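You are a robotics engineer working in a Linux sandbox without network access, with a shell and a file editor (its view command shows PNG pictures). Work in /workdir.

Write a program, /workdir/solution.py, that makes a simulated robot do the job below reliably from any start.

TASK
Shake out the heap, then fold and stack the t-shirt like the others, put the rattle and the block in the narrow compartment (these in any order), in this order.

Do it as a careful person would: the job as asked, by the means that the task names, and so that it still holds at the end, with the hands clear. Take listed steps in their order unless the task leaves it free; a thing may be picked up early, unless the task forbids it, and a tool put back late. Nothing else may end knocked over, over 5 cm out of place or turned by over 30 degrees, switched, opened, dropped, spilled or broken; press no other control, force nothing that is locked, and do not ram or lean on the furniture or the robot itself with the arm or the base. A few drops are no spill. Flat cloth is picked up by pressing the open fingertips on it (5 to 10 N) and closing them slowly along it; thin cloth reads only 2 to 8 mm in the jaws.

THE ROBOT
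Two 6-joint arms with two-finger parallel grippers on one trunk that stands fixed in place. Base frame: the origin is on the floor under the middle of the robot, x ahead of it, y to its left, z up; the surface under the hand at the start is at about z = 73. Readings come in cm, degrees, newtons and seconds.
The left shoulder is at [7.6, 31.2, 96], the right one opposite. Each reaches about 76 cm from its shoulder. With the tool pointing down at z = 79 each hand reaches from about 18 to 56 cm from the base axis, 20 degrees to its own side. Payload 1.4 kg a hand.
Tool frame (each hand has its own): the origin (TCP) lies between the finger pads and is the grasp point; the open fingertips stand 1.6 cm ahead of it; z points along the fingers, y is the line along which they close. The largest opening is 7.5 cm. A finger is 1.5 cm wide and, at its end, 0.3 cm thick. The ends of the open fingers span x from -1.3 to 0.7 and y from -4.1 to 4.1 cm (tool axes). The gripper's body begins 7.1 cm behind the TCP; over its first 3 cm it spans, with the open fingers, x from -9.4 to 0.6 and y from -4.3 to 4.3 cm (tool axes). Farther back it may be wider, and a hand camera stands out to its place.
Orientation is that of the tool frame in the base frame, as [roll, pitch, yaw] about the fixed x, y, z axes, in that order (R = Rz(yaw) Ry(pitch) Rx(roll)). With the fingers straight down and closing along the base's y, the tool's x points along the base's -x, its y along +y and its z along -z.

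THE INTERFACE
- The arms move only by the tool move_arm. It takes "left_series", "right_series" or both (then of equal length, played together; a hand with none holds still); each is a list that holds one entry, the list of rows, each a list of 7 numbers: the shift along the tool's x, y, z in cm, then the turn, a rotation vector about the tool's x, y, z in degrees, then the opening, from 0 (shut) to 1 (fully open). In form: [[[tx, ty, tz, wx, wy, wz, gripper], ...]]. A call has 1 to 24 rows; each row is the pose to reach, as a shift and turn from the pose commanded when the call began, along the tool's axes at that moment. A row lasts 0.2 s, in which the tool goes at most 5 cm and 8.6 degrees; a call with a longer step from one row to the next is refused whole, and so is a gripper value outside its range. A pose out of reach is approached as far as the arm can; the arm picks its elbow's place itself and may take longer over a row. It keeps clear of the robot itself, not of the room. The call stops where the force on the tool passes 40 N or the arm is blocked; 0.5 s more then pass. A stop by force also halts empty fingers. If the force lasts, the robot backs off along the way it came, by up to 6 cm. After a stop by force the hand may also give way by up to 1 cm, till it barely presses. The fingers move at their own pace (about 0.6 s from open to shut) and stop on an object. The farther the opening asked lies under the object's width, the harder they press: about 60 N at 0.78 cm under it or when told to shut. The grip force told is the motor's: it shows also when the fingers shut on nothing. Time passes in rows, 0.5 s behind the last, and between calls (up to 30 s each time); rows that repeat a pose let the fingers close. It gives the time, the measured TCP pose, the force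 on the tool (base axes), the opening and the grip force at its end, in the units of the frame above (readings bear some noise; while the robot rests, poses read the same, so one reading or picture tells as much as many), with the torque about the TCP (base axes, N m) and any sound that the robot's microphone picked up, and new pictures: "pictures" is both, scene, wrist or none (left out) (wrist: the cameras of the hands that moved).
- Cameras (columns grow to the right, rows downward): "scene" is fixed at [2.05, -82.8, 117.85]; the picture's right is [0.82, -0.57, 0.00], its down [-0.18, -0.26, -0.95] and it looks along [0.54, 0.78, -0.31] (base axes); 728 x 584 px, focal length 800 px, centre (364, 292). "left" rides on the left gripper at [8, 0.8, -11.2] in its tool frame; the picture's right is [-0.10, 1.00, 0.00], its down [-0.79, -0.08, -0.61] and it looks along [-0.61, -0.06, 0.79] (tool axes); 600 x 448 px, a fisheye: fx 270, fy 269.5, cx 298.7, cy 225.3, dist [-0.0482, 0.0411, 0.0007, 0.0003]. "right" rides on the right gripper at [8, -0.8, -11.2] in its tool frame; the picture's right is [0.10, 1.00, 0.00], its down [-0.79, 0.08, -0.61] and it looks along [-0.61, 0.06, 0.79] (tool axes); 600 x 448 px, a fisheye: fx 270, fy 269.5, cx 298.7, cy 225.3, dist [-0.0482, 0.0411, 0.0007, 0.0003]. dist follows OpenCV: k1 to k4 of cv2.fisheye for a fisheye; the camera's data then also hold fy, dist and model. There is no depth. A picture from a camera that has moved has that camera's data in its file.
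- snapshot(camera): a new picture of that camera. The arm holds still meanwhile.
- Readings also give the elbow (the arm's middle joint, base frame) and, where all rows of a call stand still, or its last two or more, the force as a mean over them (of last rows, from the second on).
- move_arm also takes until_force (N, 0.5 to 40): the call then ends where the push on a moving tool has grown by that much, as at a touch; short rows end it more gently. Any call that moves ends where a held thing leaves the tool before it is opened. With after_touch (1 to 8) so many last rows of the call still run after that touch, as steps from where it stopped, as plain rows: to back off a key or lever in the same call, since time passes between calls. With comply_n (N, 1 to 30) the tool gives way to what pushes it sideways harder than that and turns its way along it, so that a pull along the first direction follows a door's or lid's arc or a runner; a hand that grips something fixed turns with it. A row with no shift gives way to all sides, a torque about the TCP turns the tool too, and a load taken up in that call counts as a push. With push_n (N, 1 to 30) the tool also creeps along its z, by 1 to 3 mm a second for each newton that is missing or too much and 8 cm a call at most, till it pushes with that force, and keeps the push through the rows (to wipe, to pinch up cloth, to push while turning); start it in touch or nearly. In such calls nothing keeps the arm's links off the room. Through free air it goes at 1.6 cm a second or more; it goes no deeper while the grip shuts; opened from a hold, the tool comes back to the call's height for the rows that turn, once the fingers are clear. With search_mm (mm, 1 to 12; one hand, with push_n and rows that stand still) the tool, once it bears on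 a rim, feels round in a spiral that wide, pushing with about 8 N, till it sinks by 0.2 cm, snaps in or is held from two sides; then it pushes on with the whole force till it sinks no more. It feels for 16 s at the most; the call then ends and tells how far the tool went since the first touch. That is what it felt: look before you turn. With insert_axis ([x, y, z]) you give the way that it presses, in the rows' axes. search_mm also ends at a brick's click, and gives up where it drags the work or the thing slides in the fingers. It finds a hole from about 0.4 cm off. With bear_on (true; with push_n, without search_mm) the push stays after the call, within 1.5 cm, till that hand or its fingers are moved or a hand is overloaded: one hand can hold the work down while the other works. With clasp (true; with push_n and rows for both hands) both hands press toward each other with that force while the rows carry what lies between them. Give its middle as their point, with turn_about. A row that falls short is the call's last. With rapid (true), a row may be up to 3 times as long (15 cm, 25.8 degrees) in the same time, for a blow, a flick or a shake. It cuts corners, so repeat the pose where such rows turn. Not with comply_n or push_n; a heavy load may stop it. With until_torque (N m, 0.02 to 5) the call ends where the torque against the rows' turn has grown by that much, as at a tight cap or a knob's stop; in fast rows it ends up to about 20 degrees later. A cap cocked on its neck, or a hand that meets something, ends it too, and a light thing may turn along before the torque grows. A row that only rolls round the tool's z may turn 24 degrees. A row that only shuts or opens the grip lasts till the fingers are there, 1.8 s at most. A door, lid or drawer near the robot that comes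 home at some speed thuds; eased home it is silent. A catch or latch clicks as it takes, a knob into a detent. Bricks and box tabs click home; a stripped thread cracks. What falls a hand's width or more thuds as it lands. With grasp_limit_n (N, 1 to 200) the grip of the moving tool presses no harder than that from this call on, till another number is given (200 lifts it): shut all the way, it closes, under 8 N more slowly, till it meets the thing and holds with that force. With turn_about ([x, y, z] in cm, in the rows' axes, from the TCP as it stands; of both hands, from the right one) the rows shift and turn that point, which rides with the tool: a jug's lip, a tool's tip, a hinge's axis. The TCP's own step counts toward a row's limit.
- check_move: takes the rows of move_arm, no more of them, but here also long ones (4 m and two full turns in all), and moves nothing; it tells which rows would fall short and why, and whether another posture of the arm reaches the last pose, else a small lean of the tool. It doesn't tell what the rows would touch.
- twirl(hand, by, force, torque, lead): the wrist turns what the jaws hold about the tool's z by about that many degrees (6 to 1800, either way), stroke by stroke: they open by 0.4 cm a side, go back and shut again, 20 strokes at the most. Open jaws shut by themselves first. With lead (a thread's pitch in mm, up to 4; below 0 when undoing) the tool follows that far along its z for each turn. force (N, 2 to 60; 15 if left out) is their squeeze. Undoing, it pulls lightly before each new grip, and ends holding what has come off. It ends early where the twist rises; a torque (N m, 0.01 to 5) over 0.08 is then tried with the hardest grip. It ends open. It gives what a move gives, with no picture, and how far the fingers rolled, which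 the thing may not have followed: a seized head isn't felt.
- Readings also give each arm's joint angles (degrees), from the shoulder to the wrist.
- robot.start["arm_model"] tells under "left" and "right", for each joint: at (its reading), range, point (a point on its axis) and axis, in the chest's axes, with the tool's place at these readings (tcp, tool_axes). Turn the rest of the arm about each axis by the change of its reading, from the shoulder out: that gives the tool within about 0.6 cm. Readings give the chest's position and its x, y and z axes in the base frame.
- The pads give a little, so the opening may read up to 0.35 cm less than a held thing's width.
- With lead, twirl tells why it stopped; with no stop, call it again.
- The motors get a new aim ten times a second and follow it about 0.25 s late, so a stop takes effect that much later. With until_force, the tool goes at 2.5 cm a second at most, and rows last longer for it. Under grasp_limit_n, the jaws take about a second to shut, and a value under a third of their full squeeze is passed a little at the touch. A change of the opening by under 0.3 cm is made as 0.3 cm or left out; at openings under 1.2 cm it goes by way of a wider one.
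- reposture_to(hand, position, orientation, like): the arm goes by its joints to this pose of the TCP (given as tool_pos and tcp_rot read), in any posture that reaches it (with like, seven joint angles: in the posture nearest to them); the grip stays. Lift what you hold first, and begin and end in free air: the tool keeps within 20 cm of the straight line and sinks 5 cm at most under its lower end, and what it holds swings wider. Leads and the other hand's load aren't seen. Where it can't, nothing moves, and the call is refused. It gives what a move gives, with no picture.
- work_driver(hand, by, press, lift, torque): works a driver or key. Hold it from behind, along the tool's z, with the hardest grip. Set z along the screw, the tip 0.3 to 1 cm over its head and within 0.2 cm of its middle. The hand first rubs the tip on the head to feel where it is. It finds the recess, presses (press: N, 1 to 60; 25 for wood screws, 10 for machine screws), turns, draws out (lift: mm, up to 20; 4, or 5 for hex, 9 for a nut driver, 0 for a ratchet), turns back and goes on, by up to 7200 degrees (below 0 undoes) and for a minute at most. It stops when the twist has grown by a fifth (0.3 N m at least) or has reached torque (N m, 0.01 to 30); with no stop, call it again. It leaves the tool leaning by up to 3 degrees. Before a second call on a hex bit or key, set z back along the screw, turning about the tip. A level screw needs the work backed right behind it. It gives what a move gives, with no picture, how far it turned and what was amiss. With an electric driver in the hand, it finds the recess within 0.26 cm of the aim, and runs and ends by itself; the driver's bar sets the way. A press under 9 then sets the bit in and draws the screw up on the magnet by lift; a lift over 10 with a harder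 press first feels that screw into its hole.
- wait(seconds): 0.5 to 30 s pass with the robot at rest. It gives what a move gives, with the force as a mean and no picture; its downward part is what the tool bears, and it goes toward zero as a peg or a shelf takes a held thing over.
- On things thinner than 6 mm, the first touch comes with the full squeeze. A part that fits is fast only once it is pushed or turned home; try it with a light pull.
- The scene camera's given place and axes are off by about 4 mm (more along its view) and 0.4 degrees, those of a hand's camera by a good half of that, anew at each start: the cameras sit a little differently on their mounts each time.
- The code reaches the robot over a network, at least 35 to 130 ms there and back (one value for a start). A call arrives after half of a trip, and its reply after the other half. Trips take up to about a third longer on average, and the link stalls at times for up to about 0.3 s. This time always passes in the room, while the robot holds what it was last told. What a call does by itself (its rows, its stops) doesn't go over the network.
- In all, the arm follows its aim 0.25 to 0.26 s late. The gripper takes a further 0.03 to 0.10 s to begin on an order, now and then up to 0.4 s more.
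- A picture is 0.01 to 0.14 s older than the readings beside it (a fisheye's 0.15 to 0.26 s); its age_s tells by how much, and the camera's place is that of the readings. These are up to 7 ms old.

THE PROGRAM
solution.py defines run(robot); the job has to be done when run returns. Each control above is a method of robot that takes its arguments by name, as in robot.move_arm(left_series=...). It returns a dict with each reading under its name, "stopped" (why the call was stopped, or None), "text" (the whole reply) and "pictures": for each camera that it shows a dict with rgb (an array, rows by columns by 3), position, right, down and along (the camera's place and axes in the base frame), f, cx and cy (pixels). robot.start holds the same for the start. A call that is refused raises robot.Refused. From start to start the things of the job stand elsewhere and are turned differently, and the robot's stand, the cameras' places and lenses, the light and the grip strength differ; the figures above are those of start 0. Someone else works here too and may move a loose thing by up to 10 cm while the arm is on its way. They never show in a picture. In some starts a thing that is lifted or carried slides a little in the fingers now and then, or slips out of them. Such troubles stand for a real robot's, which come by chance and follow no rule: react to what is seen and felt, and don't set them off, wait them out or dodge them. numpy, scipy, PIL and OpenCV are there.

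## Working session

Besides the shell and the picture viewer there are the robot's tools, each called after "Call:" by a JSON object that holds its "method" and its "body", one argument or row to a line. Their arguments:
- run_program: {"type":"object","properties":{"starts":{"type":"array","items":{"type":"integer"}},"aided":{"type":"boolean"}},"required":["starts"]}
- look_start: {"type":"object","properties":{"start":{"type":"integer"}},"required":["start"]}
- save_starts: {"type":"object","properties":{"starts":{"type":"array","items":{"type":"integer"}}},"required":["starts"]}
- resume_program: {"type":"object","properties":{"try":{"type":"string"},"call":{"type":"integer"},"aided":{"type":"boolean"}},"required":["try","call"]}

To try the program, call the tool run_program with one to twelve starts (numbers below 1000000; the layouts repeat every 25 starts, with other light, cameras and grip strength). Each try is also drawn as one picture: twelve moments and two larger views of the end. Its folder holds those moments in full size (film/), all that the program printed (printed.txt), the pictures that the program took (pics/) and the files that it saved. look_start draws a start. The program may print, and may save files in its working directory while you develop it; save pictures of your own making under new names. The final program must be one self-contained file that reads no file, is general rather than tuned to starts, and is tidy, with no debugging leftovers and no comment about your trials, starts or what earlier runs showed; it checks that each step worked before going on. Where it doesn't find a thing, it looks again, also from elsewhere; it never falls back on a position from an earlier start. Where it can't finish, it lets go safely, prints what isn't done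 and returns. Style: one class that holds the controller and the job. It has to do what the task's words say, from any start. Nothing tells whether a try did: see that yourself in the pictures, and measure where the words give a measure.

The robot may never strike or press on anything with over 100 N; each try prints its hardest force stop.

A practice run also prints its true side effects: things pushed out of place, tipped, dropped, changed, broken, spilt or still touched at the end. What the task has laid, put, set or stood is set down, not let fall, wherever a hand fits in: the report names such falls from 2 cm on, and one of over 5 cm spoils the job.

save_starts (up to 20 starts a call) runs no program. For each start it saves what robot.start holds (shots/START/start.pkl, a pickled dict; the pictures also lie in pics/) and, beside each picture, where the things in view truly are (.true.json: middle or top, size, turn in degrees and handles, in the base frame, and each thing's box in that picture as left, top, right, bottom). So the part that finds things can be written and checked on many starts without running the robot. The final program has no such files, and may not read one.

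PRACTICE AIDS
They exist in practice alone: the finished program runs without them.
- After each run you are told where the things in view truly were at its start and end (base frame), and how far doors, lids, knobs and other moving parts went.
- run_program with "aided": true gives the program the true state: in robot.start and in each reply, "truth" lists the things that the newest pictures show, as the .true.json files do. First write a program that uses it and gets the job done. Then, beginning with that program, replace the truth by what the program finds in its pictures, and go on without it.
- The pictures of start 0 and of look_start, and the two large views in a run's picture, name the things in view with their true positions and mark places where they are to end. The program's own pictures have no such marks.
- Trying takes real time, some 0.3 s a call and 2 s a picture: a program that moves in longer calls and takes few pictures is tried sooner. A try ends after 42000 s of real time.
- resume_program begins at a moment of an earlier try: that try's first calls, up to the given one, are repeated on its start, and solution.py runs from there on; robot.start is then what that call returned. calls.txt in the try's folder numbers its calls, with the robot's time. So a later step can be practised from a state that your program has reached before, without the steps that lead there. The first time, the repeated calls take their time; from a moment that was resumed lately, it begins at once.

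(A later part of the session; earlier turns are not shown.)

```bash
cd /workdir/dev; sed -n 1,420p s/p3.py
```

```text
    # ---- Planning ----

    @staticmethod
    def spare_reach(hand, points, closing=None, limit=74.0):
        """How much farther or nearer points could lie: for carrying, or for a pinch that closes along a direction."""
        out = at(points - ROOT[hand], 0)
        if closing is not None:
            limit = 52 + 15.5 * np.minimum(np.abs((unit(out) * left_of(closing)).sum(-1)) + 0.2, 1)
        return np.min([limit - length(out), length(out) - 19, outside(points, *BEAM_OUTLINE) - 7], 0)

    def plan_tray(self, bundle):
        """Where the tray has to stand for both hands to reach its pile, and how strained that is."""
        shifts = np.stack(combinations(np.arange(-24, 45, 1.5), np.arange(-24, 49, 1.5), [0]), 1)
        tray = self.tray[0] + shifts, toward(max(azimuth(self.tray[1]), min(azimuth(bundle[1]) - 45, -10)))
        rim = corners(*tray, TRAY_SIZE)
        margins = [self.spare_reach(hand, spot(tray, -6.2 * SIDE[hand], PILE_IN_TRAY + ahead), limit=limit)
                   for hand in HANDS for ahead, limit in ((11.5, 74.5), (-5, 72))]
        margins += [58 - length(spot(tray, TOYS["rattle"].place, COMPARTMENT_IN_TRAY) - ROOT["right"]),
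                    outside(spot(tray, 0, PILE_IN_TRAY), *BEAM_OUTLINE) - 14,
                    5 - outside(rim, *self.table, TABLE_SIZE).max(0), self.from_wall(rim).min(0),
                    outside(rim, *bundle, PILE_SIZE).min(0) - 2.5,
                    outside(corners(*bundle, PILE_SIZE)[:, None], *tray, TRAY_SIZE).min(0) - 2.5]
        cost = strain(margins) + 0.01 * length(shifts)
        return cost.min(), (tray[0][cost.argmin()], tray[1])

    def plan_shirt(self):
        """Where to lay the shirt: the middle of its hem and the direction of its collar."""
        right, ahead, angle = combinations(np.arange(-36, 25, 1.5), np.arange(-8, 7, 1.0), range(110, 261, 5))
        along = toward(angle)
        shirt = spot(self.table, right, ahead, 0) - 19 * along, along
        edge = spot(shirt, *SHIRT.T[..., None])
        margins = [1.5 - outside(edge, *self.table, TABLE_SIZE).max(0), self.from_wall(edge).min(0) - 2.5,
                   self.from_wall(spot(shirt, 0, -4)) - 2,
                   -outside(spot(shirt, 0, 39), *self.table, TABLE_SIZE),
                   outside(edge, *BEAM_OUTLINE).min(0) - 3,
                   self.spare_reach("left", spot(shirt, 3, 6), limit=70),
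                   self.spare_reach("right", spot(shirt, 16, 30), limit=71),
                   (220 - angle + azimuth(spot(shirt, -6, 18) - ROOT["right"])) / 4]
        for hand in HANDS:
            side = SIDE[hand]
            cuff = 23 * side - 1.6
            margins += [self.spare_reach(hand, spot(shirt, cuff, -1), limit=78),
                        self.from_wall(spot(shirt, cuff, -1)),
                        self.spare_reach(hand, spot(shirt, cuff, 25), limit=70),
                        self.spare_reach(hand, spot(shirt, 6 * side, 3.3), limit=70.5)]
            margins += [self.spare_reach(hand, spot(shirt, 6 * side + x, y), along) for x, y in ((0, 18), (-2, 36))]
            margins += [np.max([self.spare_reach(either, point, left_of(along)) for either in HANDS], 0)
                        for point in (spot(shirt, 21 * side, 27), spot(shirt, 14 * side, 4.5))]
        moving_tray = np.minimum(strain([outside(edge, *self.tray, TRAY_SIZE).min(0) - 4]), 1)
        cost = strain(margins) + moving_tray + 0.004 * np.abs(angle - 180)
        best = np.argsort(cost)[:60]
        cost = cost[best] + [self.plan_tray((shirt[0][i] + 9.5 * along[i], along[i]))[0] for i in best]
        return shirt[0][best[cost.argmin()]], along[best[cost.argmin()]]

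    def plan_aside(self, shirt):
        """The nearest place along the table at which the tray leaves the fingers room around the shirt."""
        tray = self.tray[0] - np.outer([0, *range(5, 26)], left_of(self.table[1])), self.tray[1]
        gap = outside(spot(shirt, *SHIRT.T[..., None]), *tray, TRAY_SIZE).min(0)
        enough = (gap > 8) | (gap[0] > 5) | (outside(tray[0], *self.table, TABLE_SIZE) > -14) | (gap == gap[-1])
        return tray[0][enough.argmax()], tray[1]

    # ---- The shirt ----

    def lower(self, goals):
        """Come down on the table from above, till the fingertips press with a few newtons."""
        rows = {}
        for hand, (tip, _) in goals.items():
            out = at(tip - ROOT[hand], 0)
            beyond = min(2.7, 0.047 * length(out)) * (UP + 0.6 * unit(out))
            descent = np.r_[np.outer([4, 1.8, 0.9, 0.4, 0], UP), -np.outer([0.25, 0.7, 1], beyond)]
            tips = at(tip, TABLE_Z + 0.2) + descent
            readings = self.room(hand, tips, np.array([self.pose(hand)[1]] * len(tips)))[0]
            rows[hand] = [(ROOT[hand] + tip, rot) for tip, rot in map(forward, readings)]
        self.send(rows)
        for hand in goals:
            if self.reading[hand + "_force"][2] > 22:
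                self.send({hand: [rows[hand][-3]]})

    def pinch_poses(self, grips, opening, lean):
        """Poses for grips, and their cost. A grip is (point, way inward, closing azimuth, slack).

        With a way of unit length the inner fingertip comes down on the point; with a short one the jaws' middle does.
        """
        outward = {hand: -grip[1] * opening * JAWS / 2 for hand, grip in grips.items()}
        rots, cost = self.choose({hand: self.level(at(point, TABLE_Z + 0.2), closing, slack, lean, outward[hand])
                                  for hand, (point, _, closing, slack) in grips.items()})
        poses = {hand: (grips[hand][0] + rot[:, 1] * (rot[:, 1] @ outward[hand]), rot) for hand, rot in rots.items()}
        return poses, cost

    def pinch(self, grips, opening, lean, least=0.14):
        """Pinch cloth, and again farther in where the jaws hold less than they should. Returns the hands' poses."""
        goals, cost = self.pinch_poses(grips, opening, lean)
        if cost > NO_ROOM:
            raise RuntimeError("the shirt is out of reach")
        self.opening.update(dict.fromkeys(grips, opening))
        self.reach({hand: (at(tip, TABLE_Z + 7.5), rot) for hand, (tip, rot) in goals.items()})
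        empty = list(grips)
        for again in range(3):
            if again:
                self.opening.update(dict.fromkeys(empty, opening))
                goals.update({hand: (goals[hand][0] + 0.8 * unit(grips[hand][1]), goals[hand][1]) for hand in empty})
                self.trace([{hand: (at(goals[hand][0], TABLE_Z + 5), goals[hand][1]) for hand in empty}])
            self.lower({hand: goals[hand] for hand in empty})
            self.jaws(empty, 0.0)
            empty = [hand for hand in grips if self.width(hand) < least * (1 - again / 5)]
            if not empty:
                return {hand: (at(tip, TABLE_Z + 0.5), rot) for hand, (tip, rot) in goals.items()}
        raise RuntimeError("the cloth could not be pinched")

    def shake(self, hands, swing):
        """Swing the hands quickly to and fro."""
        self.send({hand: [(self.aim[hand][0] + k * swing, self.aim[hand][1]) for k in (1, -1, 1, -1, 0)]
                   for hand in hands}, rapid=True)

    def release(self, ways, opening):
        """Open the jaws and draw each hand out of the cloth, along its way as far as it can, and then up."""
        self.jaws(ways, opening)
        try:
            self.trace([{hand: (self.pose(hand)[0] + way + unit(way) * more + rise * UP, self.pose(hand)[1])
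                         for hand, way in ways.items()} for more, rise in ((0, 0.8), (2, 3.5), (2, 10))], 3)
        except RuntimeError:
            self.shift(ways, 10 * UP - sum(ways.values()) / len(ways))
        self.shake_off(ways)

    def shake_off(self, hands):
        """Make sure that no cloth clings to the raised fingers."""
        for _ in range(4):
            self.jaws(hands, 0.0)
            hands = [hand for hand in hands if self.width(hand) > 0.05]
            if not hands:
                return
            self.jaws(hands, 0.75)
            self.shake(hands, 6 * UP)
        raise RuntimeError("the cloth clings to a finger")

    def turn_over(self, held, targets, height, tilt):
        """Carry pinched cloth in an arc to its targets, or else back. Returns the direction in which it went."""
        way = unit(at(sum(targets[hand] - held[hand][0] for hand in held), 0))
        try:
            self.trace([{hand: (tip + (targets[hand] - tip) * (1 - np.cos(t)) / 2 + height * np.sin(t) * UP,
                                about(left_of(way) * tilt * t / np.pi) @ rot) for hand, (tip, rot) in held.items()}
                        for t in np.linspace(0, np.pi, 9)[1:]], 2.8)
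        except RuntimeError:
            if max(length(self.measured(hand) - targets[hand]) for hand in held) > 3:
                self.trace([{hand: (tip + rise * UP, rot) for hand, (tip, rot) in held.items()}
                            for rise in (4, 1)], 2.8)
                raise
        return way

    def pass_over(self, grip, pull):
        """With the right hand, draw a piece of the shirt toward the left one, which can't reach it."""
        tip, rot = self.pinch({"right": grip}, 0.45, 10)["right"]
        self.trace([{"right": (tip + pull * t + 1.2 * UP, rot)} for t in (0.2, 1)], 2.5)
        self.release({"right": 1.5 * unit(pull)}, 0.4)

    def heap_grips(self):
        """Grips on the two tips that stick out farthest from the heap toward either hand."""
        cloth = self.see_cloth(ring(at(self.heap, 75), 16), 74, ["right"])
        angles = np.arange(-60, 61, 2)
        ways = toward(azimuth(self.table[1]) + 108 + angles)
        way = ways[np.argmax(np.ptp(cloth @ ways.T, axis=0) - (angles / 35) ** 2)]
        left, right = farthest(cloth, way), farthest(cloth, -way)
        way = unit(left - right)
        cuff = cloth[length(cloth - left - 1.7 * left_of(way)) < 3].mean(0) - 0.5 * way
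        inward = -toward(azimuth(way) + 22)
        return {"left": (cuff, inward, azimuth(inward), 90),
                "right": (right + 1.75 * way - 0.45 * left_of(way), 0.1 * way, azimuth(way) + 80, 45)}

    def pick_heap(self):
        """Take the heap by both sleeves, after passing the left one over if the left hand can't reach it."""
        for _ in range(3):
            grips = self.heap_grips()
            cuff, inward, _, _ = grips["left"]
            if length(cuff - ROOT["left"]) < 65:
                break
            pull = unit(unit(at(ROOT["left"] - cuff, 0)) - 0.5 * inward) * (length(cuff - ROOT["left"]) - 59)
            self.pass_over(grips["left"], pull)
            self.heap = self.heap + pull / 2
        held = self.pinch(grips, 0.55, 15, 0.17)
        self.heap = None
        return held

    def pick_sleeves(self, shirt):
        """Take a badly laid shirt by its outermost ends on the table, to shake it out once more."""
        cloth, grips = self.see_shirt(shirt), {}
        along = self.face_hem(cloth, shirt)[1]
        cloth = cloth[(outside(cloth, *self.table, TABLE_SIZE) < 0) & (cloth @ along > np.median(cloth @ along) - 3)]
        for hand in HANDS:
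            out = spot((0, along), 0.97 * SIDE[hand], 0.26, 0)
            grips[hand] = cloth[length(cloth - farthest(cloth, out)) < 3.7].mean(0), -out, azimuth(out), 90
        return self.pinch(grips, 0.55, 15)

    def shake_out(self, held, shirt):
        """Hold the shirt up by its sleeves, shake it, and lay it down from the hem to the shoulders."""
        span, middle = held["left"][0] - held["right"][0], (held["left"][0] + held["right"][0]) / 2
        across = -left_of(shirt[1])
        swivel = wrap(azimuth(across) - azimuth(span))
        rots = {hand: tool(azimuth(rot[:, 1]) - 98 + swivel, 10) for hand, (_, rot) in held.items()}

        def station(half, ahead, z, *more):
            tips = {hand: self.within_reach(hand, spot(shirt, half * SIDE[hand] - 1.6, ahead, z)) for hand in HANDS}
            best, _ = self.choose({hand: self.bent(hand, [tip + shift for shift in (0, *more)], rots[hand], across)
                                   for hand, tip in tips.items()})
            return {hand: (tips[hand], best[hand]) for hand in HANDS}

        rise = [{hand: (at(middle + (spot(shirt, 0, 21) - middle) * t, z)
                        + SIDE[hand] * max(half, length(span) / 2) * toward(azimuth(span) + swivel * t),
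                        turn("z", swivel * t) @ held[hand][1]) for hand in HANDS}
                for t, z, half in ((0, 84, 0), (0.3, 97, 13.5), (0.7, 105, 16))]
        swing = 4 * shirt[1]
        self.trace(rise + [station(max(19, length(span) / 2), 21, 109), station(23, 21, 109, swing, -swing)])
        half = length(self.measured("left") - self.measured("right")) / 2
        self.shake(HANDS, swing)
        laying = (-3, 103.5), (-2.3, 99), (1.5, 90.7), (15.5, 77), (24.5, 74)
        self.trace([station(half, ahead, z) for ahead, z in laying], 3.5)
        if min(map(self.width, HANDS)) < 0.05:
            raise RuntimeError("a sleeve slipped out of the fingers")
        self.release({hand: 0.3 * SIDE[hand] * across for hand in HANDS}, 0.5)

    def see_shirt(self, shirt, z=73.5):
        return self.see_cloth(spot(shirt, *SHIRT.T), z)

    @staticmethod
    def face_hem(cloth, shirt):
        """The shirt's frame, turned square to its hem if the outline shows that as a long straight edge."""
        ways = toward(azimuth(shirt[1]) + np.arange(-36, 37, 2))
        ahead = cloth @ ways.T
        widths = (ahead < ahead.min(0) + 3).sum(0) / (3 * CELLS_PER_CM ** 2)
        return shirt[0], ways[widths.argmax()] if widths.max() > 22 else shirt[1]

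    @staticmethod
    def align(cloth, frame, levels):
        """A frame moved to the cloth's rear end, and midway between its sides as they run at these levels."""
        for _ in range(2):
            x, y = within(frame, cloth)
            rear = np.percentile(y[np.abs(x - np.median(x)) < 8], 0.7)
            levels = [level for level in levels if np.any(np.abs(y - rear - level) < 0.5)]
            middles = [np.percentile(x[np.abs(y - rear - level) < 0.5], [0, 100]).mean() for level in levels]
            slope = np.clip(np.polyfit(levels, middles, 1)[0], -0.12, 0.12)
            offset = np.median(middles - slope * np.array(levels))
            frame = spot(frame, offset, rear, 0), unit(frame[1] - left_of(frame[1]) * slope)
        return frame

    def brush(self, shirt, strokes, deeper):
        """Hold the shirt down near its hem with the left hand, and sweep its flaps open with the right."""
        yaw, lean = combinations(range(-120, 121, 10), range(18, 47, 4))
        cost = 0.3 * np.abs(yaw) + np.abs(lean - 42)
        hold = spot(shirt, 3, 5.5, TABLE_Z + 0.2)
        points = {"left": nearer(hold, ROOT["left"], 66.5), "right": spot(shirt, *strokes[0].start, strokes[0].z)}
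        if length(points["left"] - hold) > 4.5:
            raise RuntimeError("the shirt lies out of the left hand's reach")
        sideways = {hand: tool(azimuth(shirt[1]) + 100 * SIDE[hand] + yaw, lean) for hand in HANDS}
        rots, _ = self.choose({hand: ([point, point + 6 * UP], sideways[hand], cost) for hand, point in points.items()})
        self.opening = dict.fromkeys(HANDS, 0.0)
        self.reach({hand: (points[hand] + 6 * UP, rots[hand]) for hand in HANDS})
        self.lower({"left": (points["left"], rots["left"])})
        with suppress(RuntimeError):
            for stroke in strokes:
                stations = [{"right": (spot(shirt, *place, stroke.z - deeper + rise), rots["right"])}
                            for place, rises in ((stroke.start, (5, 0.8, 0)), (stroke.end, (0, 6))) for rise in rises]
                self.trace(stations[:2], 3.5)
                self.trace(stations[2:], 2.5)
        self.trace([{"right": (spot(shirt, *place, TABLE_Z + 8), rots["right"])}
                    for place in (strokes[-1].end, (-8, 27))])
        self.shift(["left"], 9 * UP)

    def covers(self, cloth, shirt, places, slack=0.5):
        """Whether there is cloth at these places of the shirt's frame, as far as they lie on the table."""
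        points = spot(shirt, *np.transpose(places))
        on_table = outside(points, *self.table, TABLE_SIZE) < -1
        return all(length(cloth - point).min() < slack for point in points[on_table])

    def smooth(self, shirt):
        """Stroke the laid shirt toward its collar and its sleeves till it lies open. Returns its frame and points."""
        cloth, strokes = self.see_shirt(shirt), STROKES[:3]
        if not self.covers(cloth, shirt, [(8, 8), (-8, 8), (8, 18), (-8, 18)]):
            raise RuntimeError("the shirt did not fall open")
        shirt = self.align(cloth, shirt, range(3, 15))
        for deeper, slack in ((0, 0.5), (0.15, 2), (0.25, 3.5)):
            self.brush(shirt, strokes, deeper)
            cloth = self.see_shirt(shirt)
            shirt = self.align(cloth, self.face_hem(cloth, shirt), range(3, 19))
            if not self.covers(cloth, shirt, [(11, 3), (-11, 3), (11, 16), (-11, 16)]):
                break
            strokes = [stroke for stroke in STROKES if not self.covers(cloth, shirt, stroke.opens, slack)]
            if not strokes:
                return shirt, cloth
        raise RuntimeError("the shirt does not lie open")

    def spread(self, planned):
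        """Shake the shirt out and lay it flat; small faults pass only from the second go on. Returns its frame."""
        first = self.heap is not None
        self.shake_out(self.pick_heap() if first else self.pick_sleeves(planned), planned)
        shirt, cloth = self.smooth(planned)
        if first and abs(wrap(azimuth(shirt[1]) - azimuth(planned[1]))) > 14:
            raise RuntimeError("the shirt lies askew")
        if first and not self.covers(cloth, shirt, [(5, 35.5), (-5, 35.5)]):
            raise RuntimeError("the collar is tucked under")
        return shirt

    def fold_edge(self, point, inward, target, opening, height):
        """Fold an edge of the shirt over, with the hand that gets at it best."""
        grip = point, inward, azimuth(inward), 30
        costs = {hand: self.pinch_poses({hand: grip}, opening, 10)[1] + abs(length(target - ROOT[hand]) - 40)
                 for hand in HANDS}
        hand = min(HANDS, key=costs.get)
        way = self.turn_over(self.pinch({hand: grip}, opening, 10), {hand: target}, height, 48)
        self.release({hand: way * (1 + height / 6)}, 0.3)

    @staticmethod
    def face_collar(cloth, shirt):
        """The shirt's frame, turned toward the notch of its collar if the outline shows that."""
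        x, y = within(shirt, cloth)
        places, span = np.arange(-4, 4.1, 0.25), np.arange(-6, 6.1, 0.25)
        top = np.array([[np.max(y[np.abs(x - place - step) < 0.2], initial=0) for step in span] for place in places])
        (slopes, _), misfit = np.polyfit(span, (top - np.interp(np.abs(span), *COLLAR_OUTLINE.T)).T, 1, full=True)[:2]
        best = misfit.argmin()
        offset = places[best] if misfit[best] < 0.08 * len(span) and abs(slopes[best]) < 0.25 else -1
        return shirt[0], unit(36 * shirt[1] - offset * left_of(shirt[1]))

    def fold_sleeve(self, shirt, cloth, side):
        """Carry a sleeve across the chest, which folds that side of the shirt in."""
        out = spot((0, shirt[1]), 0.97 * side, -0.26, 0)
        chest = (np.abs(within(shirt, cloth)[1] - 27) < 2) & (outside(cloth, *self.table, TABLE_SIZE) < -1.5)
        point = farthest(cloth[chest], out, 2) - 2.6 * out
        x, y = within(shirt, point)
        crease, slant, z = (8.8, 2.8, 75.8) if side > 0 else (-8.6, 2.3, 75.2)
        self.fold_edge(point, -out, spot(shirt, 2 * crease - x, y + slant, z), 0.5, 0.7 * (abs(x) - 8))

    def fold_hem(self, strip, cloth, side):
        """Fold in a corner of the hem that has not come over with the sleeve."""
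        x, y = within(strip, cloth)
        edge, out = np.max(side * x[y < 13]), -side * left_of(strip[1])
        level = max(4.5, y[(y < 13) & (side * x > min(8.3, edge - 1.5))].mean())
        point = farthest(cloth[np.abs(y - level) < 0.7], out) - 3.2 * out
        travel = np.interp(edge, [9, 10.5, 11.7, 13.5], [4, 4.9, 6.3, 7.2])
        self.fold_edge(point, -out, at(point - travel * out, 74.6), 0.7, 3.5)

    def fold_sides(self, shirt):
        """Fold in the sleeves, then the sides near the hem, till a straight strip is left. Returns its points."""
        for step in range(8):
            cloth = self.see_shirt(shirt, 73.8)
            x, y = within(shirt, cloth)
            if np.ptp(y) < 31 or abs(y.min()) > 6:
                raise RuntimeError("the shirt is crumpled")
            chest = x[np.abs(y - 26) < 3]
            sleeves = [side for side in (-1, 1) if np.max(side * chest) > 14]
            widths = {side: np.percentile(side * (x[y < y.min() + 13] - chest.mean()), 99.7) for side in (1, -1)}
            wider, slack = max(widths, key=widths.get), 0.8 * max(0, step - 3)
            if sleeves:
                self.fold_sleeve(self.face_collar(cloth, shirt), cloth, sleeves[0])
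            elif max(widths[wider] - 10.5, sum(widths.values()) - 17.3) > slack:
                self.fold_hem((spot(shirt, chest.mean(), y.min()), shirt[1]), cloth, wider)
            else:
                return cloth
        raise RuntimeError("the shirt's sides stick out")

    @staticmethod
    def axis(cloth, along):
        """The frame at the rear end of an oblong of cloth, and its length."""
        for _ in range(2):
            y = cloth @ along
            rear, front = cloth[y < y.min() + 7.5].mean(0), cloth[y > y.max() - 7.5].mean(0)
            along = unit(front - rear)
        y = (cloth - rear) @ along
        return (rear + along * y.min(), along), np.ptp(y)

    @staticmethod
    def end_grips(cloth, frame, insets, level, margin, toe):
        """Grips on an oblong's rear corners, a margin inside its sides at this level, turned in by the angle toe."""
        x, y = within(frame, cloth)
        sides, grips = np.percentile(x[np.abs(y - level) < 0.5], [0, 100]) + [margin, -margin], {}
        for hand, side, inset in zip(HANDS, sides, insets):
            closing = azimuth(frame[1]) - toe * SIDE[hand]
            grips[hand] = spot(frame, side, y[np.abs(x - side) < 0.5].min() + inset), toward(closing), closing, 30
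        return grips

    def fold(self, shirt):
        """Fold the sides in and the shoulders onto the hem, so that the collar shows. Returns the bundle's frame."""
        for again in range(3):
            cloth = self.fold_sides(shirt)
            top = self.align(cloth, (shirt[0], -shirt[1]), range(7, 33))
            grips = self.end_grips(cloth, top, (3.8, 3.8), 5.3, 2.2, 20)
            if again == 2 or self.pinch_poses({"left": grips["left"]}, 0.65, 33)[1] < NO_ROOM / 2:
                break
            pull = unit(at(ROOT["left"] - grips["left"][0], 0))
            self.pass_over((grips["left"][0], -pull, azimuth(pull), 90), 4 * pull)
        held = self.pinch(grips, 0.65, 33, 0.19)
        size = within(top, cloth)[1].max()
        x, y = within(top, np.array([held[hand][0] for hand in HANDS]))
        targets = spot(top, 1.02 * x + 0.2, 14.6 + size / 2 - np.maximum(y - y.min() - 1.5, 0), 76.2)
        way = self.turn_over(held, dict(zip(HANDS, targets)), 11, 0)
        self.release(dict.fromkeys(HANDS, 3.3 * way + 0.3 * UP), 0.4)
        return spot(top, 0, size - PILE_SIZE[0] / 2), top[1]

    def see_bundle(self, bundle, z):
        return self.see_cloth(at(corners(*bundle, PILE_SIZE + 6), z), z)

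    def stack(self, bundle, pile):
        """Lift the bundle by the corners of its fold and lay it on the pile, collar first."""
        cloth = self.see_bundle(bundle, 74.5)
        fold, size = self.axis(cloth, bundle[1])
        if abs(size - PILE_SIZE[0]) > 6 or outside(cloth, *self.tray, TRAY_SIZE).min() < -2:
            raise RuntimeError("no folded shirt lies beside the tray")
        held = self.pinch(self.end_grips(cloth, fold, (4.4, 4.7), 3.5, 2.5, 0), 0.9, 33, 0.5)
        hang, across = 15.5, left_of(pile[1])
        sides = {hand: within(fold, self.measured(hand))[0] for hand in HANDS}
        swivel = wrap(azimuth(pile[1]) - azimuth(fold[1]))
        lift = [{hand: (tip + fold[1] * hang * ahead + rise * UP, rot) for hand, (tip, rot) in held.items()}
                for ahead, rise in ((0.07, 0.42 * hang), (0.34, 0.82 * hang), (0.8, hang), (0.5, hang + 9.5))]
        lay = [{hand: self.within_reach(hand, spot(pile, sides[hand] - 0.5, 10.35 - hang * np.cos(t) + np.sin(t) ** 2,
                                                   79 + 0.93 * hang * np.sin(t))) for hand in HANDS}
               for t in np.radians([85, 70, 50, 30, 15, 0])]
        rots, _ = self.choose({hand: self.bent(hand, [lay[-1][hand], lay[-3][hand]], turn("z", swivel) @ rot, across)
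                               for hand, (_, rot) in held.items()})
        start, end = spot(fold, 0, 1.2 + 0.5 * hang), spot(pile, 0, 12)
        frames = {t: (start + (end - start) * t, toward(azimuth(fold[1]) + swivel * t)) for t in (0.33, 0.67, 1)}
        carry = [{hand: (spot(frame, sides[hand], 0, 83.6 + hang - t),
                         about(t * rotation_vector(rots[hand] @ rot.T)) @ rot) for hand, (_, rot) in held.items()}
                 for t, frame in frames.items()]
```

```bash
cd /workdir/dev; sed -n 421,820p s/p3.py
```

```text
        self.trace(lift + carry, 3)
        self.trace([{hand: (tips[hand], rots[hand]) for hand in HANDS} for tips in lay], 2.5)
        self.settle(lay[-1])
        self.release({hand: 0.6 * SIDE[hand] * across - 1.8 * pile[1] for hand in HANDS}, 0.45)
        self.stacked = True

    @staticmethod
    def pushes(cloth, edge, again):
        """Start and end points for pushing in what sticks out ahead of an edge of the pile, given as a flat frame."""
        x, y = within(edge, cloth)
        beyond = {place: np.max(y[np.abs(x - place) < 2.6], initial=0) for place in (-7, -2.3, 2.3, 7)}
        z = PILE_Z - 0.6
        return [(spot(edge, place, out + 2, z), spot(edge, place, 0.2 - 0.6 * again, z + 0.5 * again))
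                for place, out in beyond.items() if out > 0.8]

    def tuck(self, pushes):
        """Push an edge of the shirt in with the shut fingers of the hand that gets at it best."""
        yaw, lean = combinations(range(0, 360, 15), range(1, 46, 4))
        points = [*pushes[0], *pushes[-1], pushes[-1][0] + 7 * UP, pushes[0][0] + 7 * UP]
        costs = {hand: np.abs(lean - 13) + abs(length(points[0] - ROOT[hand]) - 40) for hand in HANDS}
        choices = [self.choose({hand: (points, tool(yaw, lean), costs[hand])}) for hand in HANDS]
        rots, cost = min(choices, key=lambda choice: choice[1])
        if cost < 200:
            [(hand, rot)] = rots.items()
            self.opening[hand] = 0.0
            self.reach({hand: (points[-1], rot)})
            way = [start + (end - start) * t + rise * UP for start, end in pushes
                   for t, rise in ((0, 3), (0, 0.6), (0, 0), (0.8, 0), (1, 0), (0.4, 0.3), (0.2, 3))]
            self.trace([{hand: (tip, rot)} for tip in way + [way[-1] + 4 * UP]], 1.5)

    def square_up(self, pile):
        """Push in the edges of the stacked shirt that stick out over those of the pile."""
        offset = pile[0] - self.tray[0]
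        for again in range(4):
            view = self.find_tray()
            pile = self.tray[0] + offset, pile[1]
            off = outside(GRID, *pile, PILE_SIZE)
            [mask] = self.from_above(view, PILE_Z + 1.2, view.cloth)
            cloth = GRID[grown(off < 0, morph(mask & (off < 8), cv2.MORPH_OPEN, 1))]
            if len(cloth) < 100 * CELLS_PER_CM ** 2:
                raise RuntimeError("the shirt is not on the pile")
            ways = toward(azimuth(pile[1]) + np.array([-90, 90, 0, 180]))
            edges = [(pile[0] + way * half, way) for way, half in zip(ways, PILE_SIZE[[1, 1, 0, 0]] / 2)]
            overhangs = np.array([within(edge, cloth)[1].max() for edge in edges])
            lopsided = overhangs > overhangs[[1, 0, 3, 2]] + 1
            wanted = (overhangs > 1.2 + 0.15 * again) & (lopsided | (again == 0))
            todo = [self.pushes(cloth, edge, again) for edge, push in zip(edges, wanted) if push]
            if again == 3 or not any(todo):
                break
            for pushes in filter(None, todo):
                with suppress(*self.troubles):
                    self.attempt(self.tuck, pushes, tries=1)
        if np.abs(overhangs).max() > 2.5:
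            raise RuntimeError("the shirt's edges are off those of the pile")

    # ---- The tray ----

    def find_tray(self):
        """Look at the tray afresh. Returns the view of it."""
        view = self.view_of(at(corners(*self.tray, TRAY_SIZE + 6), RIM_Z), ["right"])
        tray = self.see_tray([view]) or self.see_tray(self.survey())
        if tray is None:
            raise RuntimeError("the tray is not in view")
        self.tray = tray[0], tray[1] * np.sign(tray[1] @ self.tray[1])
        return view

    @staticmethod
    def under_beam(tray):
        """How far the pile in a tray lies under the robot's beam, which is too low for the shirt on top of it."""
        return overlap((spot(tray, 0, PILE_IN_TRAY), tray[1], PILE_SIZE), BEAM_OUTLINE)

    def clear_of_beam(self, tray, leeway, swivel=0):
        """A place for the tray, within a leeway and a swivel of the given one, that keeps the pile off the beam."""
        share, angle, twist = combinations(np.linspace(0, 1, 25), range(0, 360, 10),
                                           np.linspace(-1, 1, 19) if swivel else [0])
        moved = tray[0] + leeway * share[:, None] * toward(angle), toward(azimuth(tray[1]) + swivel * twist)
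        shift = np.maximum(leeway * share, length(spot(moved, 0, PILE_IN_TRAY) - spot(tray, 0, PILE_IN_TRAY)))
        cost = (2 * shift + 0.15 * swivel * np.abs(twist) + 2.5 * leeway * share ** 6 + 0.4 * swivel * twist ** 6
                + 15 * np.maximum(self.under_beam(moved) + 1, 0) ** 2 + 60 * np.maximum(shift - leeway - 0.3, 0)
                + 40 * np.maximum(1.2 - self.from_wall(corners(*moved, TRAY_SIZE)).min(0), 0))
        return moved[0][cost.argmin()], moved[1][cost.argmin()]

    def plan_return(self):
        """Where the tray is to end, and where it would have to for the shirt to lie squarely on the pile."""
        goal = self.clear_of_beam(self.home, 4.4, 27.5)
        return goal, self.clear_of_beam(goal, 1.4, 5) if self.under_beam(goal) > 0 else goal

    def shirt_place(self, pile):
        """Where on the pile the shirt is to lie: a little off it, if that is needed to clear the beam."""
        goal, wanted = self.plan_return()
        right, ahead = within((spot(goal, 0, PILE_IN_TRAY), goal[1]), spot(wanted, 0, PILE_IN_TRAY))
        return spot(pile, right, ahead), turn("z", azimuth(wanted[1]) - azimuth(goal[1])) @ pile[1]

    def tray_path(self, start, goal):
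        """Places of the tray on a way that bends round the robot's beam, with the detour in turn that suits it best."""
        shift, swivel, paths = goal[0] - start[0], wrap(azimuth(goal[1]) - azimuth(start[1])), []
        times = np.linspace(0, 1, 4 + int(length(shift) / 4))
        for detour in np.array([0, -1, 1, -2, 2]) * length(shift):
            path = [self.clear_of_beam((start[0] + shift * t, toward(azimuth(start[1]) + swivel * t + detour * bow)),
                                       1.5 * length(shift) * bow) for t, bow in zip(times, times * (1 - times))]
            between = [((a[0] + b[0]) / 2, unit(a[1] + b[1])) for a, b in zip(path, path[1:])]
            paths.append((max(0, *map(self.under_beam, path + between)) + 0.012 * abs(detour), path))
        return min(paths, key=lambda path: path[0])[1]

    def slide_tray(self, goal):
        """Slide the tray by a side of its rim."""
        shift, swivel = goal[0] - self.tray[0], wrap(azimuth(goal[1]) - azimuth(self.tray[1]))
        path, options = self.tray_path(self.tray, goal), []
        for right, ahead in ((-12.1, 13.5), (12.1, 13.5), (-12.1, 4), (12.1, 4), (-12.1, -7), (12.1, -7)):
            tips = [spot(tray, right, ahead, 74.3) for tray in path]
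            points, rots, cost = self.level(tips[0], azimuth(self.tray[1]) + 90, 0, 10)
            cost = cost + self.crowding("right", [tips[-1], tips[-1] + 7 * UP], turn("z", swivel) @ rots)
            rots, cost = self.choose({"right": (points, rots, cost)})
            lever = abs((tips[0] - self.tray[0]) @ left_of(unit(shift)))
            cost += lever + (ahead < 9) * (15 + 100 * self.stacked) + 10 * (right > 0)
            if self.heap is not None:
                cost += 30 * max(0, 17 - length(tips[0] - self.heap))
            options.append((cost, tips, rots["right"]))
        cost, tips, rot = min(options, key=lambda option: option[0])
        if cost > NO_ROOM:
            raise RuntimeError("the tray is out of reach")
        self.opening["right"] = 0.42
        self.reach({"right": (tips[0] + 9 * UP, rot)})
        self.trace([{"right": (tips[0] + 3 * UP, rot)}], 3)
        self.settle({"right": tips[0] + 3 * UP})
        self.shift(["right"], -3 * UP, step=1.5)
        self.jaws(["right"], 0.0)
        if 0.3 < self.width("right") < 1.5:
            self.tray = None
            try:
                turns = turn("z", [azimuth(along) - azimuth(path[0][1]) for _, along in path])
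                self.trace([{"right": pose} for pose in zip(tips[1:], turns[1:] @ rot)], 2)
                self.settle({"right": at(tips[-1], self.measured("right")[2])})
            finally:
                self.tray = goal[0] + at(self.measured("right") - tips[-1], 0), goal[1]
        self.jaws(["right"], 0.33)
        self.shift(["right"], 9 * UP)

    def bring_tray(self, goal, tolerance):
        """Slide the tray till it is seen at the goal, aiming off by small misses that recur. Returns the last view."""
        aim = goal
        for slides in range(5):
            if slides:
                self.slide_tray(aim)
            view = self.find_tray()
            shift, swivel = goal[0] - self.tray[0], goal[1] - self.tray[1]
            miss = max(length(shift), 15 * length(swivel))
            if miss < tolerance * (1 + slides / 5):
                return view
            if slides > 1 and miss < 1.5:
                aim = aim[0] + 0.8 * shift, unit(aim[1] + 0.8 * swivel)
        raise RuntimeError("the tray did not get to its place")

    # ---- The toys ----

    def toy_grips(self, name, hand):
        """Fingertip points, rotations and costs of the ways in which a hand can take a toy."""
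        middle, along = self.toys[name]
        sides, rolls = ((0, 180), (-20, 0, 20)) if name == "rattle" else ((0, 90, 180, 270), (0,))
        side, off, lean, roll = combinations(sides, range(-40, 41, 10), range(-20, 65, 7), rolls)
        yaw = azimuth(along) + side + off
        rots = about(toward(yaw) * roll[:, None]) @ tool(yaw, lean)
        spans = rots[:, :, 1] * TOYS[name].opening * JAWS / 2
        tips = at(middle + 1.2 * rots[:, :, 2], np.maximum(TOYS[name].grip_z, TABLE_Z + 0.15 + np.abs(spans[:, 2:])))
        cost = (0.5 * np.abs(lean - 10) + off ** 2 / 20 + np.abs(roll)
                + self.crowding(hand, [tips, hover(tips, rots), tips + 8 * UP], rots))
        fingers = middle + np.array([spans, -spans])
        cost += 60 * np.maximum(1.5 - np.abs(outside(fingers, *self.tray, TRAY_SIZE)).min(0), 0)
        for other in self.toys.keys() - {name}:
            cost += 60 * np.maximum(2 - outside(fingers, *self.toys[other], TOYS[other].size).min(0), 0)
        return tips, rots, cost

    def easiest(self, names):
        """The toy that a hand gets at best."""
        return min(names, key=lambda name: min(self.toy_grips(name, hand)[2].min() for hand in HANDS))

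    def plan_carry(self, name, hand, places):
        """The best way for a hand to take a toy to one of the places (point, azimuths or None, cost).

        A plan holds its cost, the hand's poses for gripping and for letting go, and how the toy then lies.
        """
        tips, rots, cost = self.toy_grips(name, hand)
        best, plans = np.argsort(cost)[:60], []
        for place, angles, extra in places:
            grip, angle, roll = combinations(best, range(0, 360, 20) if angles is None else angles,
                                             (-20, -10, 0, 10, 20) if name == "rattle" else (0,))
            held_along = azimuth(rots[grip][:, :, 1]) - 90
            turns = about(toward(angle) * roll[:, None]) @ turn("z", angle - held_along)
            down, there = place + turns @ (tips[grip] - self.toys[name][0])[..., None] @ [1], turns @ rots[grip]
            total = (cost[grip] + extra + np.abs(roll) + 100 * np.abs(there[:, 2, 1]) ** 2
                     + self.crowding(hand, [down, down + 10 * UP], there))
            i = total.argmin()
            plans.append(SimpleNamespace(cost=total[i], grip=(tips[grip[i]], rots[grip[i]]),
                                         down=(down[i], there[i]), result=(place, toward(angle[i]))))
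        return min(plans, key=lambda plan: plan.cost)

    def search_toys(self, names):
        """Look over the table, stretch by stretch and from other places, till these toys are found."""
        for right in (-13, 13, -40, 40):
            if not set(names) <= self.toys.keys():
                self.toys.update(self.see_toys(self.view_of(ring(spot(self.table, right, 0), 22)), None))
        for sweep in (0, 1):
            if not set(names) <= self.toys.keys():
                self.note_toys(self.survey(sweep))

    def find_toy(self, name):
        """Look for a toy where it was last known to be, and then everywhere."""
        last = self.toys.pop(name, None)
        if last is not None:
            self.toys.update(self.see_toys(self.view_of(ring(last[0], 17)), None))
        self.search_toys([name])
        if name not in self.toys:
            raise RuntimeError(f"the {name} was not found")

    def carry_toy(self, name, places):
        """Pick a toy up and set it down at one of the places."""
        for _ in range(5):
            plans = {hand: self.plan_carry(name, hand, places) for hand in HANDS}
            hand = min(HANDS, key=lambda hand: plans[hand].cost)
            if plans[hand].cost > NO_ROOM:
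                raise RuntimeError(f"the {name} is out of reach")
            tip, rot = plans[hand].grip
            self.opening[hand] = 1.0
            self.reach({hand: (hover(tip, rot), rot)})
            seen = self.see_toys(self.look([hand])[0], None).get(name)
            if seen is None or length(seen[0] - self.toys[name][0]) > 3:
                self.find_toy(name)
                continue
            self.toys[name] = seen
            plan = self.plan_carry(name, hand, places)
            if plan.cost < NO_ROOM and self.take_toy(name, hand, *plan.grip):
                break
            self.find_toy(name)
        else:
            raise RuntimeError(f"the {name} could not be picked up")
        tip, rot = plan.down
        self.travel({hand: (at(tip, max(81, self.ground(tip, 12) + 5)), rot)}, 81.5)
        self.toys[name] = plan.result
        self.set_down(hand, tip, rot)

    def set_down(self, hand, tip, rot):
        """Lower a held toy in small steps till it bears the hand, and let it go."""
        self.trace([{hand: (tip + 4.5 * UP, rot)}], 3)
        self.settle({hand: tip + 4.5 * UP})
        free = max(0, self.measured(hand)[2] - self.pose(hand)[0][2])
        for drop in (2.7, 0.6, 0.6, 0.5, 0.4):
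            self.shift([hand], -drop * UP, step=1.0)
            if self.measured(hand)[2] - self.pose(hand)[0][2] > free + 0.75:
                break
        self.jaws([hand], min(1.0, (self.width(hand) + 1.6) / JAWS))
        self.shift([hand], 2 * UP - 2 * rot[:, 2], 12 * UP - 2 * rot[:, 2], step=3)

    def take_toy(self, name, hand, tip, rot):
        """Grip a toy and lift it. Returns whether it is held."""
        self.opening[hand] = TOYS[name].opening
        near = (tip + hover(tip, rot)) / 2
        self.trace([{hand: (hover(tip, rot), rot)}, {hand: (near, rot)}])
        self.settle({hand: near})
        self.shift([hand], tip - near, step=1.0)
        if self.measured(hand)[2] < tip[2] + 2:
            self.jaws([hand], 0.0)
        held = self.opening[hand] == 0 and abs(self.width(hand) - TOYS[name].width) < 0.6
        if not held:
            self.jaws([hand], TOYS[name].opening)
        self.shift([hand], 8 * UP, step=2)
        return held and self.width(hand) > 0.7

    def free_places(self, name, taken, wanted):
        """Places for a toy on the bare table, away from its edges and the taken rectangles, and near a point."""
        right, ahead = combinations(range(-52, 53, 2), range(-19, 18, 2))
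        points = spot(self.table, right, ahead, MIDDLE_Z[name])
        taken = taken + [(*toy, TOYS[other].size) for other, toy in self.toys.items() if other != name]
        gap = np.min([outside(points, *area) for area in taken + [(*self.tray, TRAY_SIZE), BEAM_OUTLINE]], 0)
        brink = np.minimum(TABLE_SIZE[1] / 2 - np.abs(right), TABLE_SIZE[0] / 2 + ahead)
        places = []
        for hand in HANDS:
            cost = (15 * np.maximum(TOYS[name].size[0] / 2 + 5 - gap, 0) + 0.3 * length(points - wanted)
                    + 3 * np.maximum(np.abs(length(points - ROOT[hand]) - 38) - 12, 0)
                    + 0.4 * np.maximum(16 - brink, 0) ** 2)
            places += [(points[i], None, cost[i]) for i in np.argsort(cost)[:12:4]]
        return places

    def make_room(self, shirt):
        """Set aside the toys that lie where the shirt or the tray will be, and the tray if it is in the way."""
        aside, near = self.plan_aside(shirt), self.plan_tray((spot(shirt, 0, 9.5), shirt[1]))[1]
        taken = [(spot(shirt, 0, 10), shirt[1], (20, 32)), (spot(shirt, 0, 28), shirt[1], (22, 48)),
                 (self.heap, self.table[1], (22, 24))]
        taken += [(*tray, TRAY_SIZE) for tray in self.tray_path(aside, near)]
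        self.search_toys(TOYS)
        names = [name for name, toy in self.toys.items()
                 if min(outside(corners(*toy, TOYS[name].size), *area).min() for area in taken) < 3]
        while names:
            name = self.easiest(names)
            self.carry_toy(name, self.free_places(name, taken, self.toys[name][0]))
            names.remove(name)
        if length(aside[0] - self.tray[0]) > 3:
            self.bring_tray(aside, 2)

    def packed(self, name):
        """Whether a toy was last seen wholly inside the narrow compartment."""
        compartment = spot(self.tray, 0, COMPARTMENT_IN_TRAY), self.tray[1], (7.7, 23.4)
        ends = TOYS[name].size[:2] - 3.5
        return name in self.toys and outside(corners(*self.toys[name], ends), *compartment).max() < -0.5

    def pack_toy(self, name):
        """Put a toy into the compartment, by way of the table between the arms if no hand reaches both."""
        swivels = np.array([90, -90] if name == "rattle" else [-30, -15, 0, 15, 30, 165, 180, 195])
        for _ in range(2):
            angles = azimuth(self.tray[1]) + swivels
            places = [(spot(self.tray, TOYS[name].place, COMPARTMENT_IN_TRAY, MIDDLE_Z[name] + 0.6), angles, 0)]
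            if min(self.plan_carry(name, hand, places).cost for hand in HANDS) < 130:
                break
            self.carry_toy(name, self.free_places(name, [], ROOT["right"] + 38 * toward(40)))
        self.carry_toy(name, places)
        self.toys.update(self.see_toys(self.find_tray(), None))

    def pack_toys(self):
        """Put the toys that are still outside into the compartment, and check that both lie in it."""
        self.search_toys(TOYS)
        for _ in TOYS:
            loose = [name for name in self.toys if not self.packed(name)]
            if loose:
                self.pack_toy(self.easiest(loose))
        for name in TOYS:
            if not self.packed(name):
                raise RuntimeError(f"the {name} is not in the compartment")

    # ---- The job ----

    def let_go(self):
        """Set down whatever the hands hold, open them and raise them."""
        holding = {hand: self.pose(hand) for hand in HANDS if self.opening[hand] == 0 and self.width(hand) > 0.01}
        if holding:
            with suppress(*self.troubles):
                self.trace([{hand: (at(tip, min(tip[2], self.ground(tip, 2) + 1.5)), rot)
                             for hand, (tip, rot) in holding.items()}], 2.5)
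        for hand in holding:
            with suppress(*self.troubles):
                self.jaws([hand], min(1.0, (self.width(hand) + 2.5) / JAWS))
        for hand in HANDS:
            with suppress(*self.troubles):
                self.shift([hand], max(0, 82 - self.pose(hand)[0][2]) * UP, step=2.5)
            with suppress(*self.troubles):
                self.ease(hand)
        with suppress(*self.troubles):
            self.shift(HANDS, 7 * UP)

    def attempt(self, step, *arguments, tries=4):
        """Do a step; where it fails, let go and begin it anew."""
        for left in reversed(range(tries)):
            try:
                return step(*arguments)
            except self.troubles as trouble:
                print(f"Trouble in {step.__name__.replace('_', ' ')}: {trouble}.")
                self.let_go()
                if not left:
                    raise

    def stack_shirt(self):
        """Shake out the heap, fold the shirt and lay it on the pile."""
        shirt = self.plan_shirt()
        self.attempt(self.make_room, shirt)
        bundle = self.attempt(self.fold, self.attempt(self.spread, shirt), tries=3)
        pile = self.see_pile(self.attempt(self.bring_tray, self.plan_tray(bundle)[1], 2))
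        self.attempt(self.stack, bundle, self.shirt_place(pile), tries=3)
        self.attempt(self.square_up, pile, tries=2)

    def fill_compartment(self):
        self.attempt(self.find_tray, tries=2)
        self.attempt(self.pack_toys, tries=6)

    def return_tray(self):
        """Slide the tray back to where it stood, as far as the stack's height allows."""
        goal, wanted = self.plan_return()
        self.attempt(self.bring_tray, goal, min(1.3, 4.75 - length(goal[0] - self.home[0])), tries=2)
        if self.stacked and self.under_beam(wanted) > 1.5:
            print("Not done: keeping the shirt clear of the robot (the tray's place lies under its beam).")

    def work(self):
        """Do the job part by part, and tell what is left undone."""
        try:
            self.attempt(self.take_stock, tries=2)
        except self.troubles as trouble:
            print(f"Not done: the whole job ({trouble}).")
            return
        for part, what in ((self.stack_shirt, "folding and stacking the shirt neatly"),
                           (self.fill_compartment, "putting the toys in the compartment"),
                           (self.return_tray, "putting the tray back")):
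            try:
                part()
            except self.troubles as trouble:
                print(f"Not done: {what} ({trouble}).")
                self.let_go()


def run(robot):
    GiftPacker(robot).work()
```

```bash
cd /workdir/dev; cat beam4.py; echo ----; cat beam5.py; echo ----; cat var.py; echo ----; cat wrap.py; echo; cat ed.py; ls /workdir /workdir/runs 2>/dev/null | tail -30
```

```text
from lg import *
import time
LAY=pickle.load(open('/workdir/dev/layouts.pkl','rb'));START=Log('034','160').E[0]['r']
ns={};exec(open('final_035.py').read(),ns)
for k in range(25):
    L=LAY[k];home=(at(np.array(L['tray']['centre']),0),toward(L['tray']['yaw']+90));f=toward(L['yaw'])
    out=[]
    for C in (ns['GiftPacker'],GiftPacker):
        g=C(SimpleNamespace(start=START,Refused=KeyError));g.table=(f*(L['off']+26),f);g.home=g.tray=home;t=time.time()
        goal,w=g.plan_return() if C is GiftPacker else [g.clear_of_beam(home,3.3,range(-21,22,3))]*2
        s0=(np.array([40,-28,0.]),toward(max(azimuth(home[1]),-10)));P=g.tray_path(s0,goal);dt=time.time()-t
        D=[GiftPacker.under_beam((a[0]+(b[0]-a[0])*u,unit(a[1]+(b[1]-a[1])*u))) for a,b in zip(P,P[1:]) for u in np.linspace(0,1,8)]
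        out.append('shift %.1f pile %.1f turn %3.0f depth %.1f/%.1f path %.1f %.2fs'%(length(goal[0]-home[0]),length(spot(goal,0,-4.9)-spot(home,0,-4.9)),azimuth(goal[1])-azimuth(home[1]),GiftPacker.under_beam(goal),GiftPacker.under_beam(w),max(D),dt))
    p=g.shirt_place((np.zeros(3),toward(90)))
    if GiftPacker.under_beam(home)>-10 or length(goal[0]-home[0])>0: print(k,'%.1f'%GiftPacker.under_beam(home),' | '.join(out),p[0][:2],round(azimuth(p[1])-90))
----
from lg import *
ns={};exec(open('final_035.py').read(),ns)
for run in ('032','033','034'):
  for s in starts(run):
    L=Log(run,s);R=[e for e in L.rec('slide_tray') if 'return_tray' in e['stage']]
    if not R: continue
    n=[n for n in L.find('return_tray','slide_tray')][0];g=L.at(n);s0=g.tray
    g.home=next(e['state']['tray'] for n,e in L.M.items() if e['stage'][:1]!=['take_stock'] and e['state']['tray'] is not None)
    o=ns['GiftPacker'](SimpleNamespace(start=L.E[0]['r'],Refused=KeyError));o.table=g.table;out=[]
    for P in (o.tray_path(s0,R[0]['args'][0]),g.tray_path(s0,g.plan_return()[0])):
        D=[g.under_beam((a[0]+(b[0]-a[0])*u,unit(a[1]+(b[1]-a[1])*u))) for a,b in zip(P,P[1:]) for u in np.linspace(0,1,8)]
        out.append('start %.1f max %.1f end %.1f wall %.1f'%(D[0],max(D),D[-1],min(g.from_wall(corners(*p,TRAY_SIZE)).min() for p in P)));m=max(D)
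    if m>-3: print(run,s,int(s)%25," | ".join(out),len(R),round(azimuth(g.table[1])),[round(azimuth(p[1])) for p in P],[round(g.under_beam(p),1) for p in P])
----

def _variant(g, robot): pass
----


import os, pickle, sys, time, traceback
def _stage():
    f = sys._getframe(); n = []
    while f:
        if hasattr(GiftPacker, f.f_code.co_name) and not f.f_code.co_name.startswith("_"): n.append(f.f_code.co_name)
        f = f.f_back
    return [x for x in n[::-1] if x not in ("run", "send", "drive", "trace", "attempt", "work", "stack_shirt", "spread", "fill_compartment")]
class _Spy:
    def __init__(s, robot): s.robot = robot; s.start = robot.start; s.Refused = robot.Refused; s.file = open("log2.pkl", "wb"); s.n = 0; s.t0 = time.time()
    def put(s, **e): pickle.dump(dict(e, n=s.n, stage=_stage()), s.file); s.file.flush()
    def move_arm(s, **kw):
        st = _stage(); own = "pictures" in kw
        if not own and st:
            if st[-1] in ("shake_out", "shake", "stack", "turn_over"): kw["pictures"] = "both"
            elif st[-1] == "lower" or st[-2:] in (["pinch", "jaws"], ["take_toy", "jaws"], ["carry_toy", "jaws"], ["slide_tray", "jaws"]): kw["pictures"] = "wrist"
        r = s.robot.move_arm(**kw); s.n += 1; q = {k: v for k, v in r.items() if k != "text"}; g = s.g
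        q["pictures"] = {c: dict(p, rgb=cv2.imencode(".png" if own else ".jpg", p["rgb"])[1]) for c, p in (r.get("pictures") or {}).items()}
        s.put(kind="move", kw=kw, r=q, aim=dict(g.aim), wall=time.time() - s.t0, cpu=time.process_time(),
              state=dict(table=g.table, tray=g.tray, toys=dict(g.toys), joint_error=dict(g.joint_error), root=dict(g.root), stacked=g.stacked))
        return r
def _watch(name):
    f = getattr(GiftPacker, name); static = isinstance(GiftPacker.__dict__[name], staticmethod)
    def small(x):
        if isinstance(x, np.ndarray) and x.size > 200 or isinstance(x, SimpleNamespace): return None
        return [small(y) for y in x] if isinstance(x, (tuple, list)) else x
    def _w(self, *a, **k):
        out = f(*a, **k) if static else f(self, *a, **k)
        self.robot.put(kind=name, args=small(a), out=small(out)); return out
    _w.__name__ = name; setattr(GiftPacker, name, _w)
def run(robot):
    for n in "plan_shirt face_collar align axis pinch turn_over see_pile see_tray heap_grips take_toy stack slide_tray carry_toy".split():
        if hasattr(GiftPacker, n): _watch(n)
    spy = _Spy(robot); spy.put(kind="start", r=robot.start); g = spy.g = GiftPacker(spy)
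    _variant(g, robot)
    try:
        g.work()
    except Exception:
        tb = traceback.format_exc(); spy.put(kind="error", text=tb); print("EXC", tb[-400:])

import glob
def rep(a,b,n=1):
    hits=[f for f in sorted(glob.glob('/workdir/dev/s/p?.py')) if a in open(f).read()]
    assert hits and (n==0 or sum(open(f).read().count(a) for f in hits)==n),('no unique match',a[:70],hits)
    for f in hits: t=open(f).read().replace(a,b);open(f,'w').write(t)
def fn(name,new):
    import re
    for f in sorted(glob.glob('/workdir/dev/s/p?.py')):
        L=open(f).read().split('\n')
        for i,l in enumerate(L):
            m=re.match(r'( *)def %s\('%name,l)
            if m:
                j=i+1
                while j<len(L) and (not L[j].strip() or L[j].startswith(m[1]+' ')): j+=1
                while not L[j-1].strip(): j-=1
                if '@staticmethod' in L[i-1]: i-=1
                open(f,'w').write('\n'.join(L[:i]+(new.strip('\n').split('\n') if new else [])+L[j+(not new):]));return
    raise Exception('no fn '+name)
035_start406
035_start407
035_start408
035_start409
035_start410
035_start411
036_start412
036_start413
036_start414
036_start415
036_start416
036_start417
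036_start418
036_start419
036_start420
036_start421
036_start422
036_start423
037_start6
037_start9
038_start429
038_start431
038_start434
038_start440
038_start444
038_start445
038_start456
038_start459
038_start481
038_start484
```

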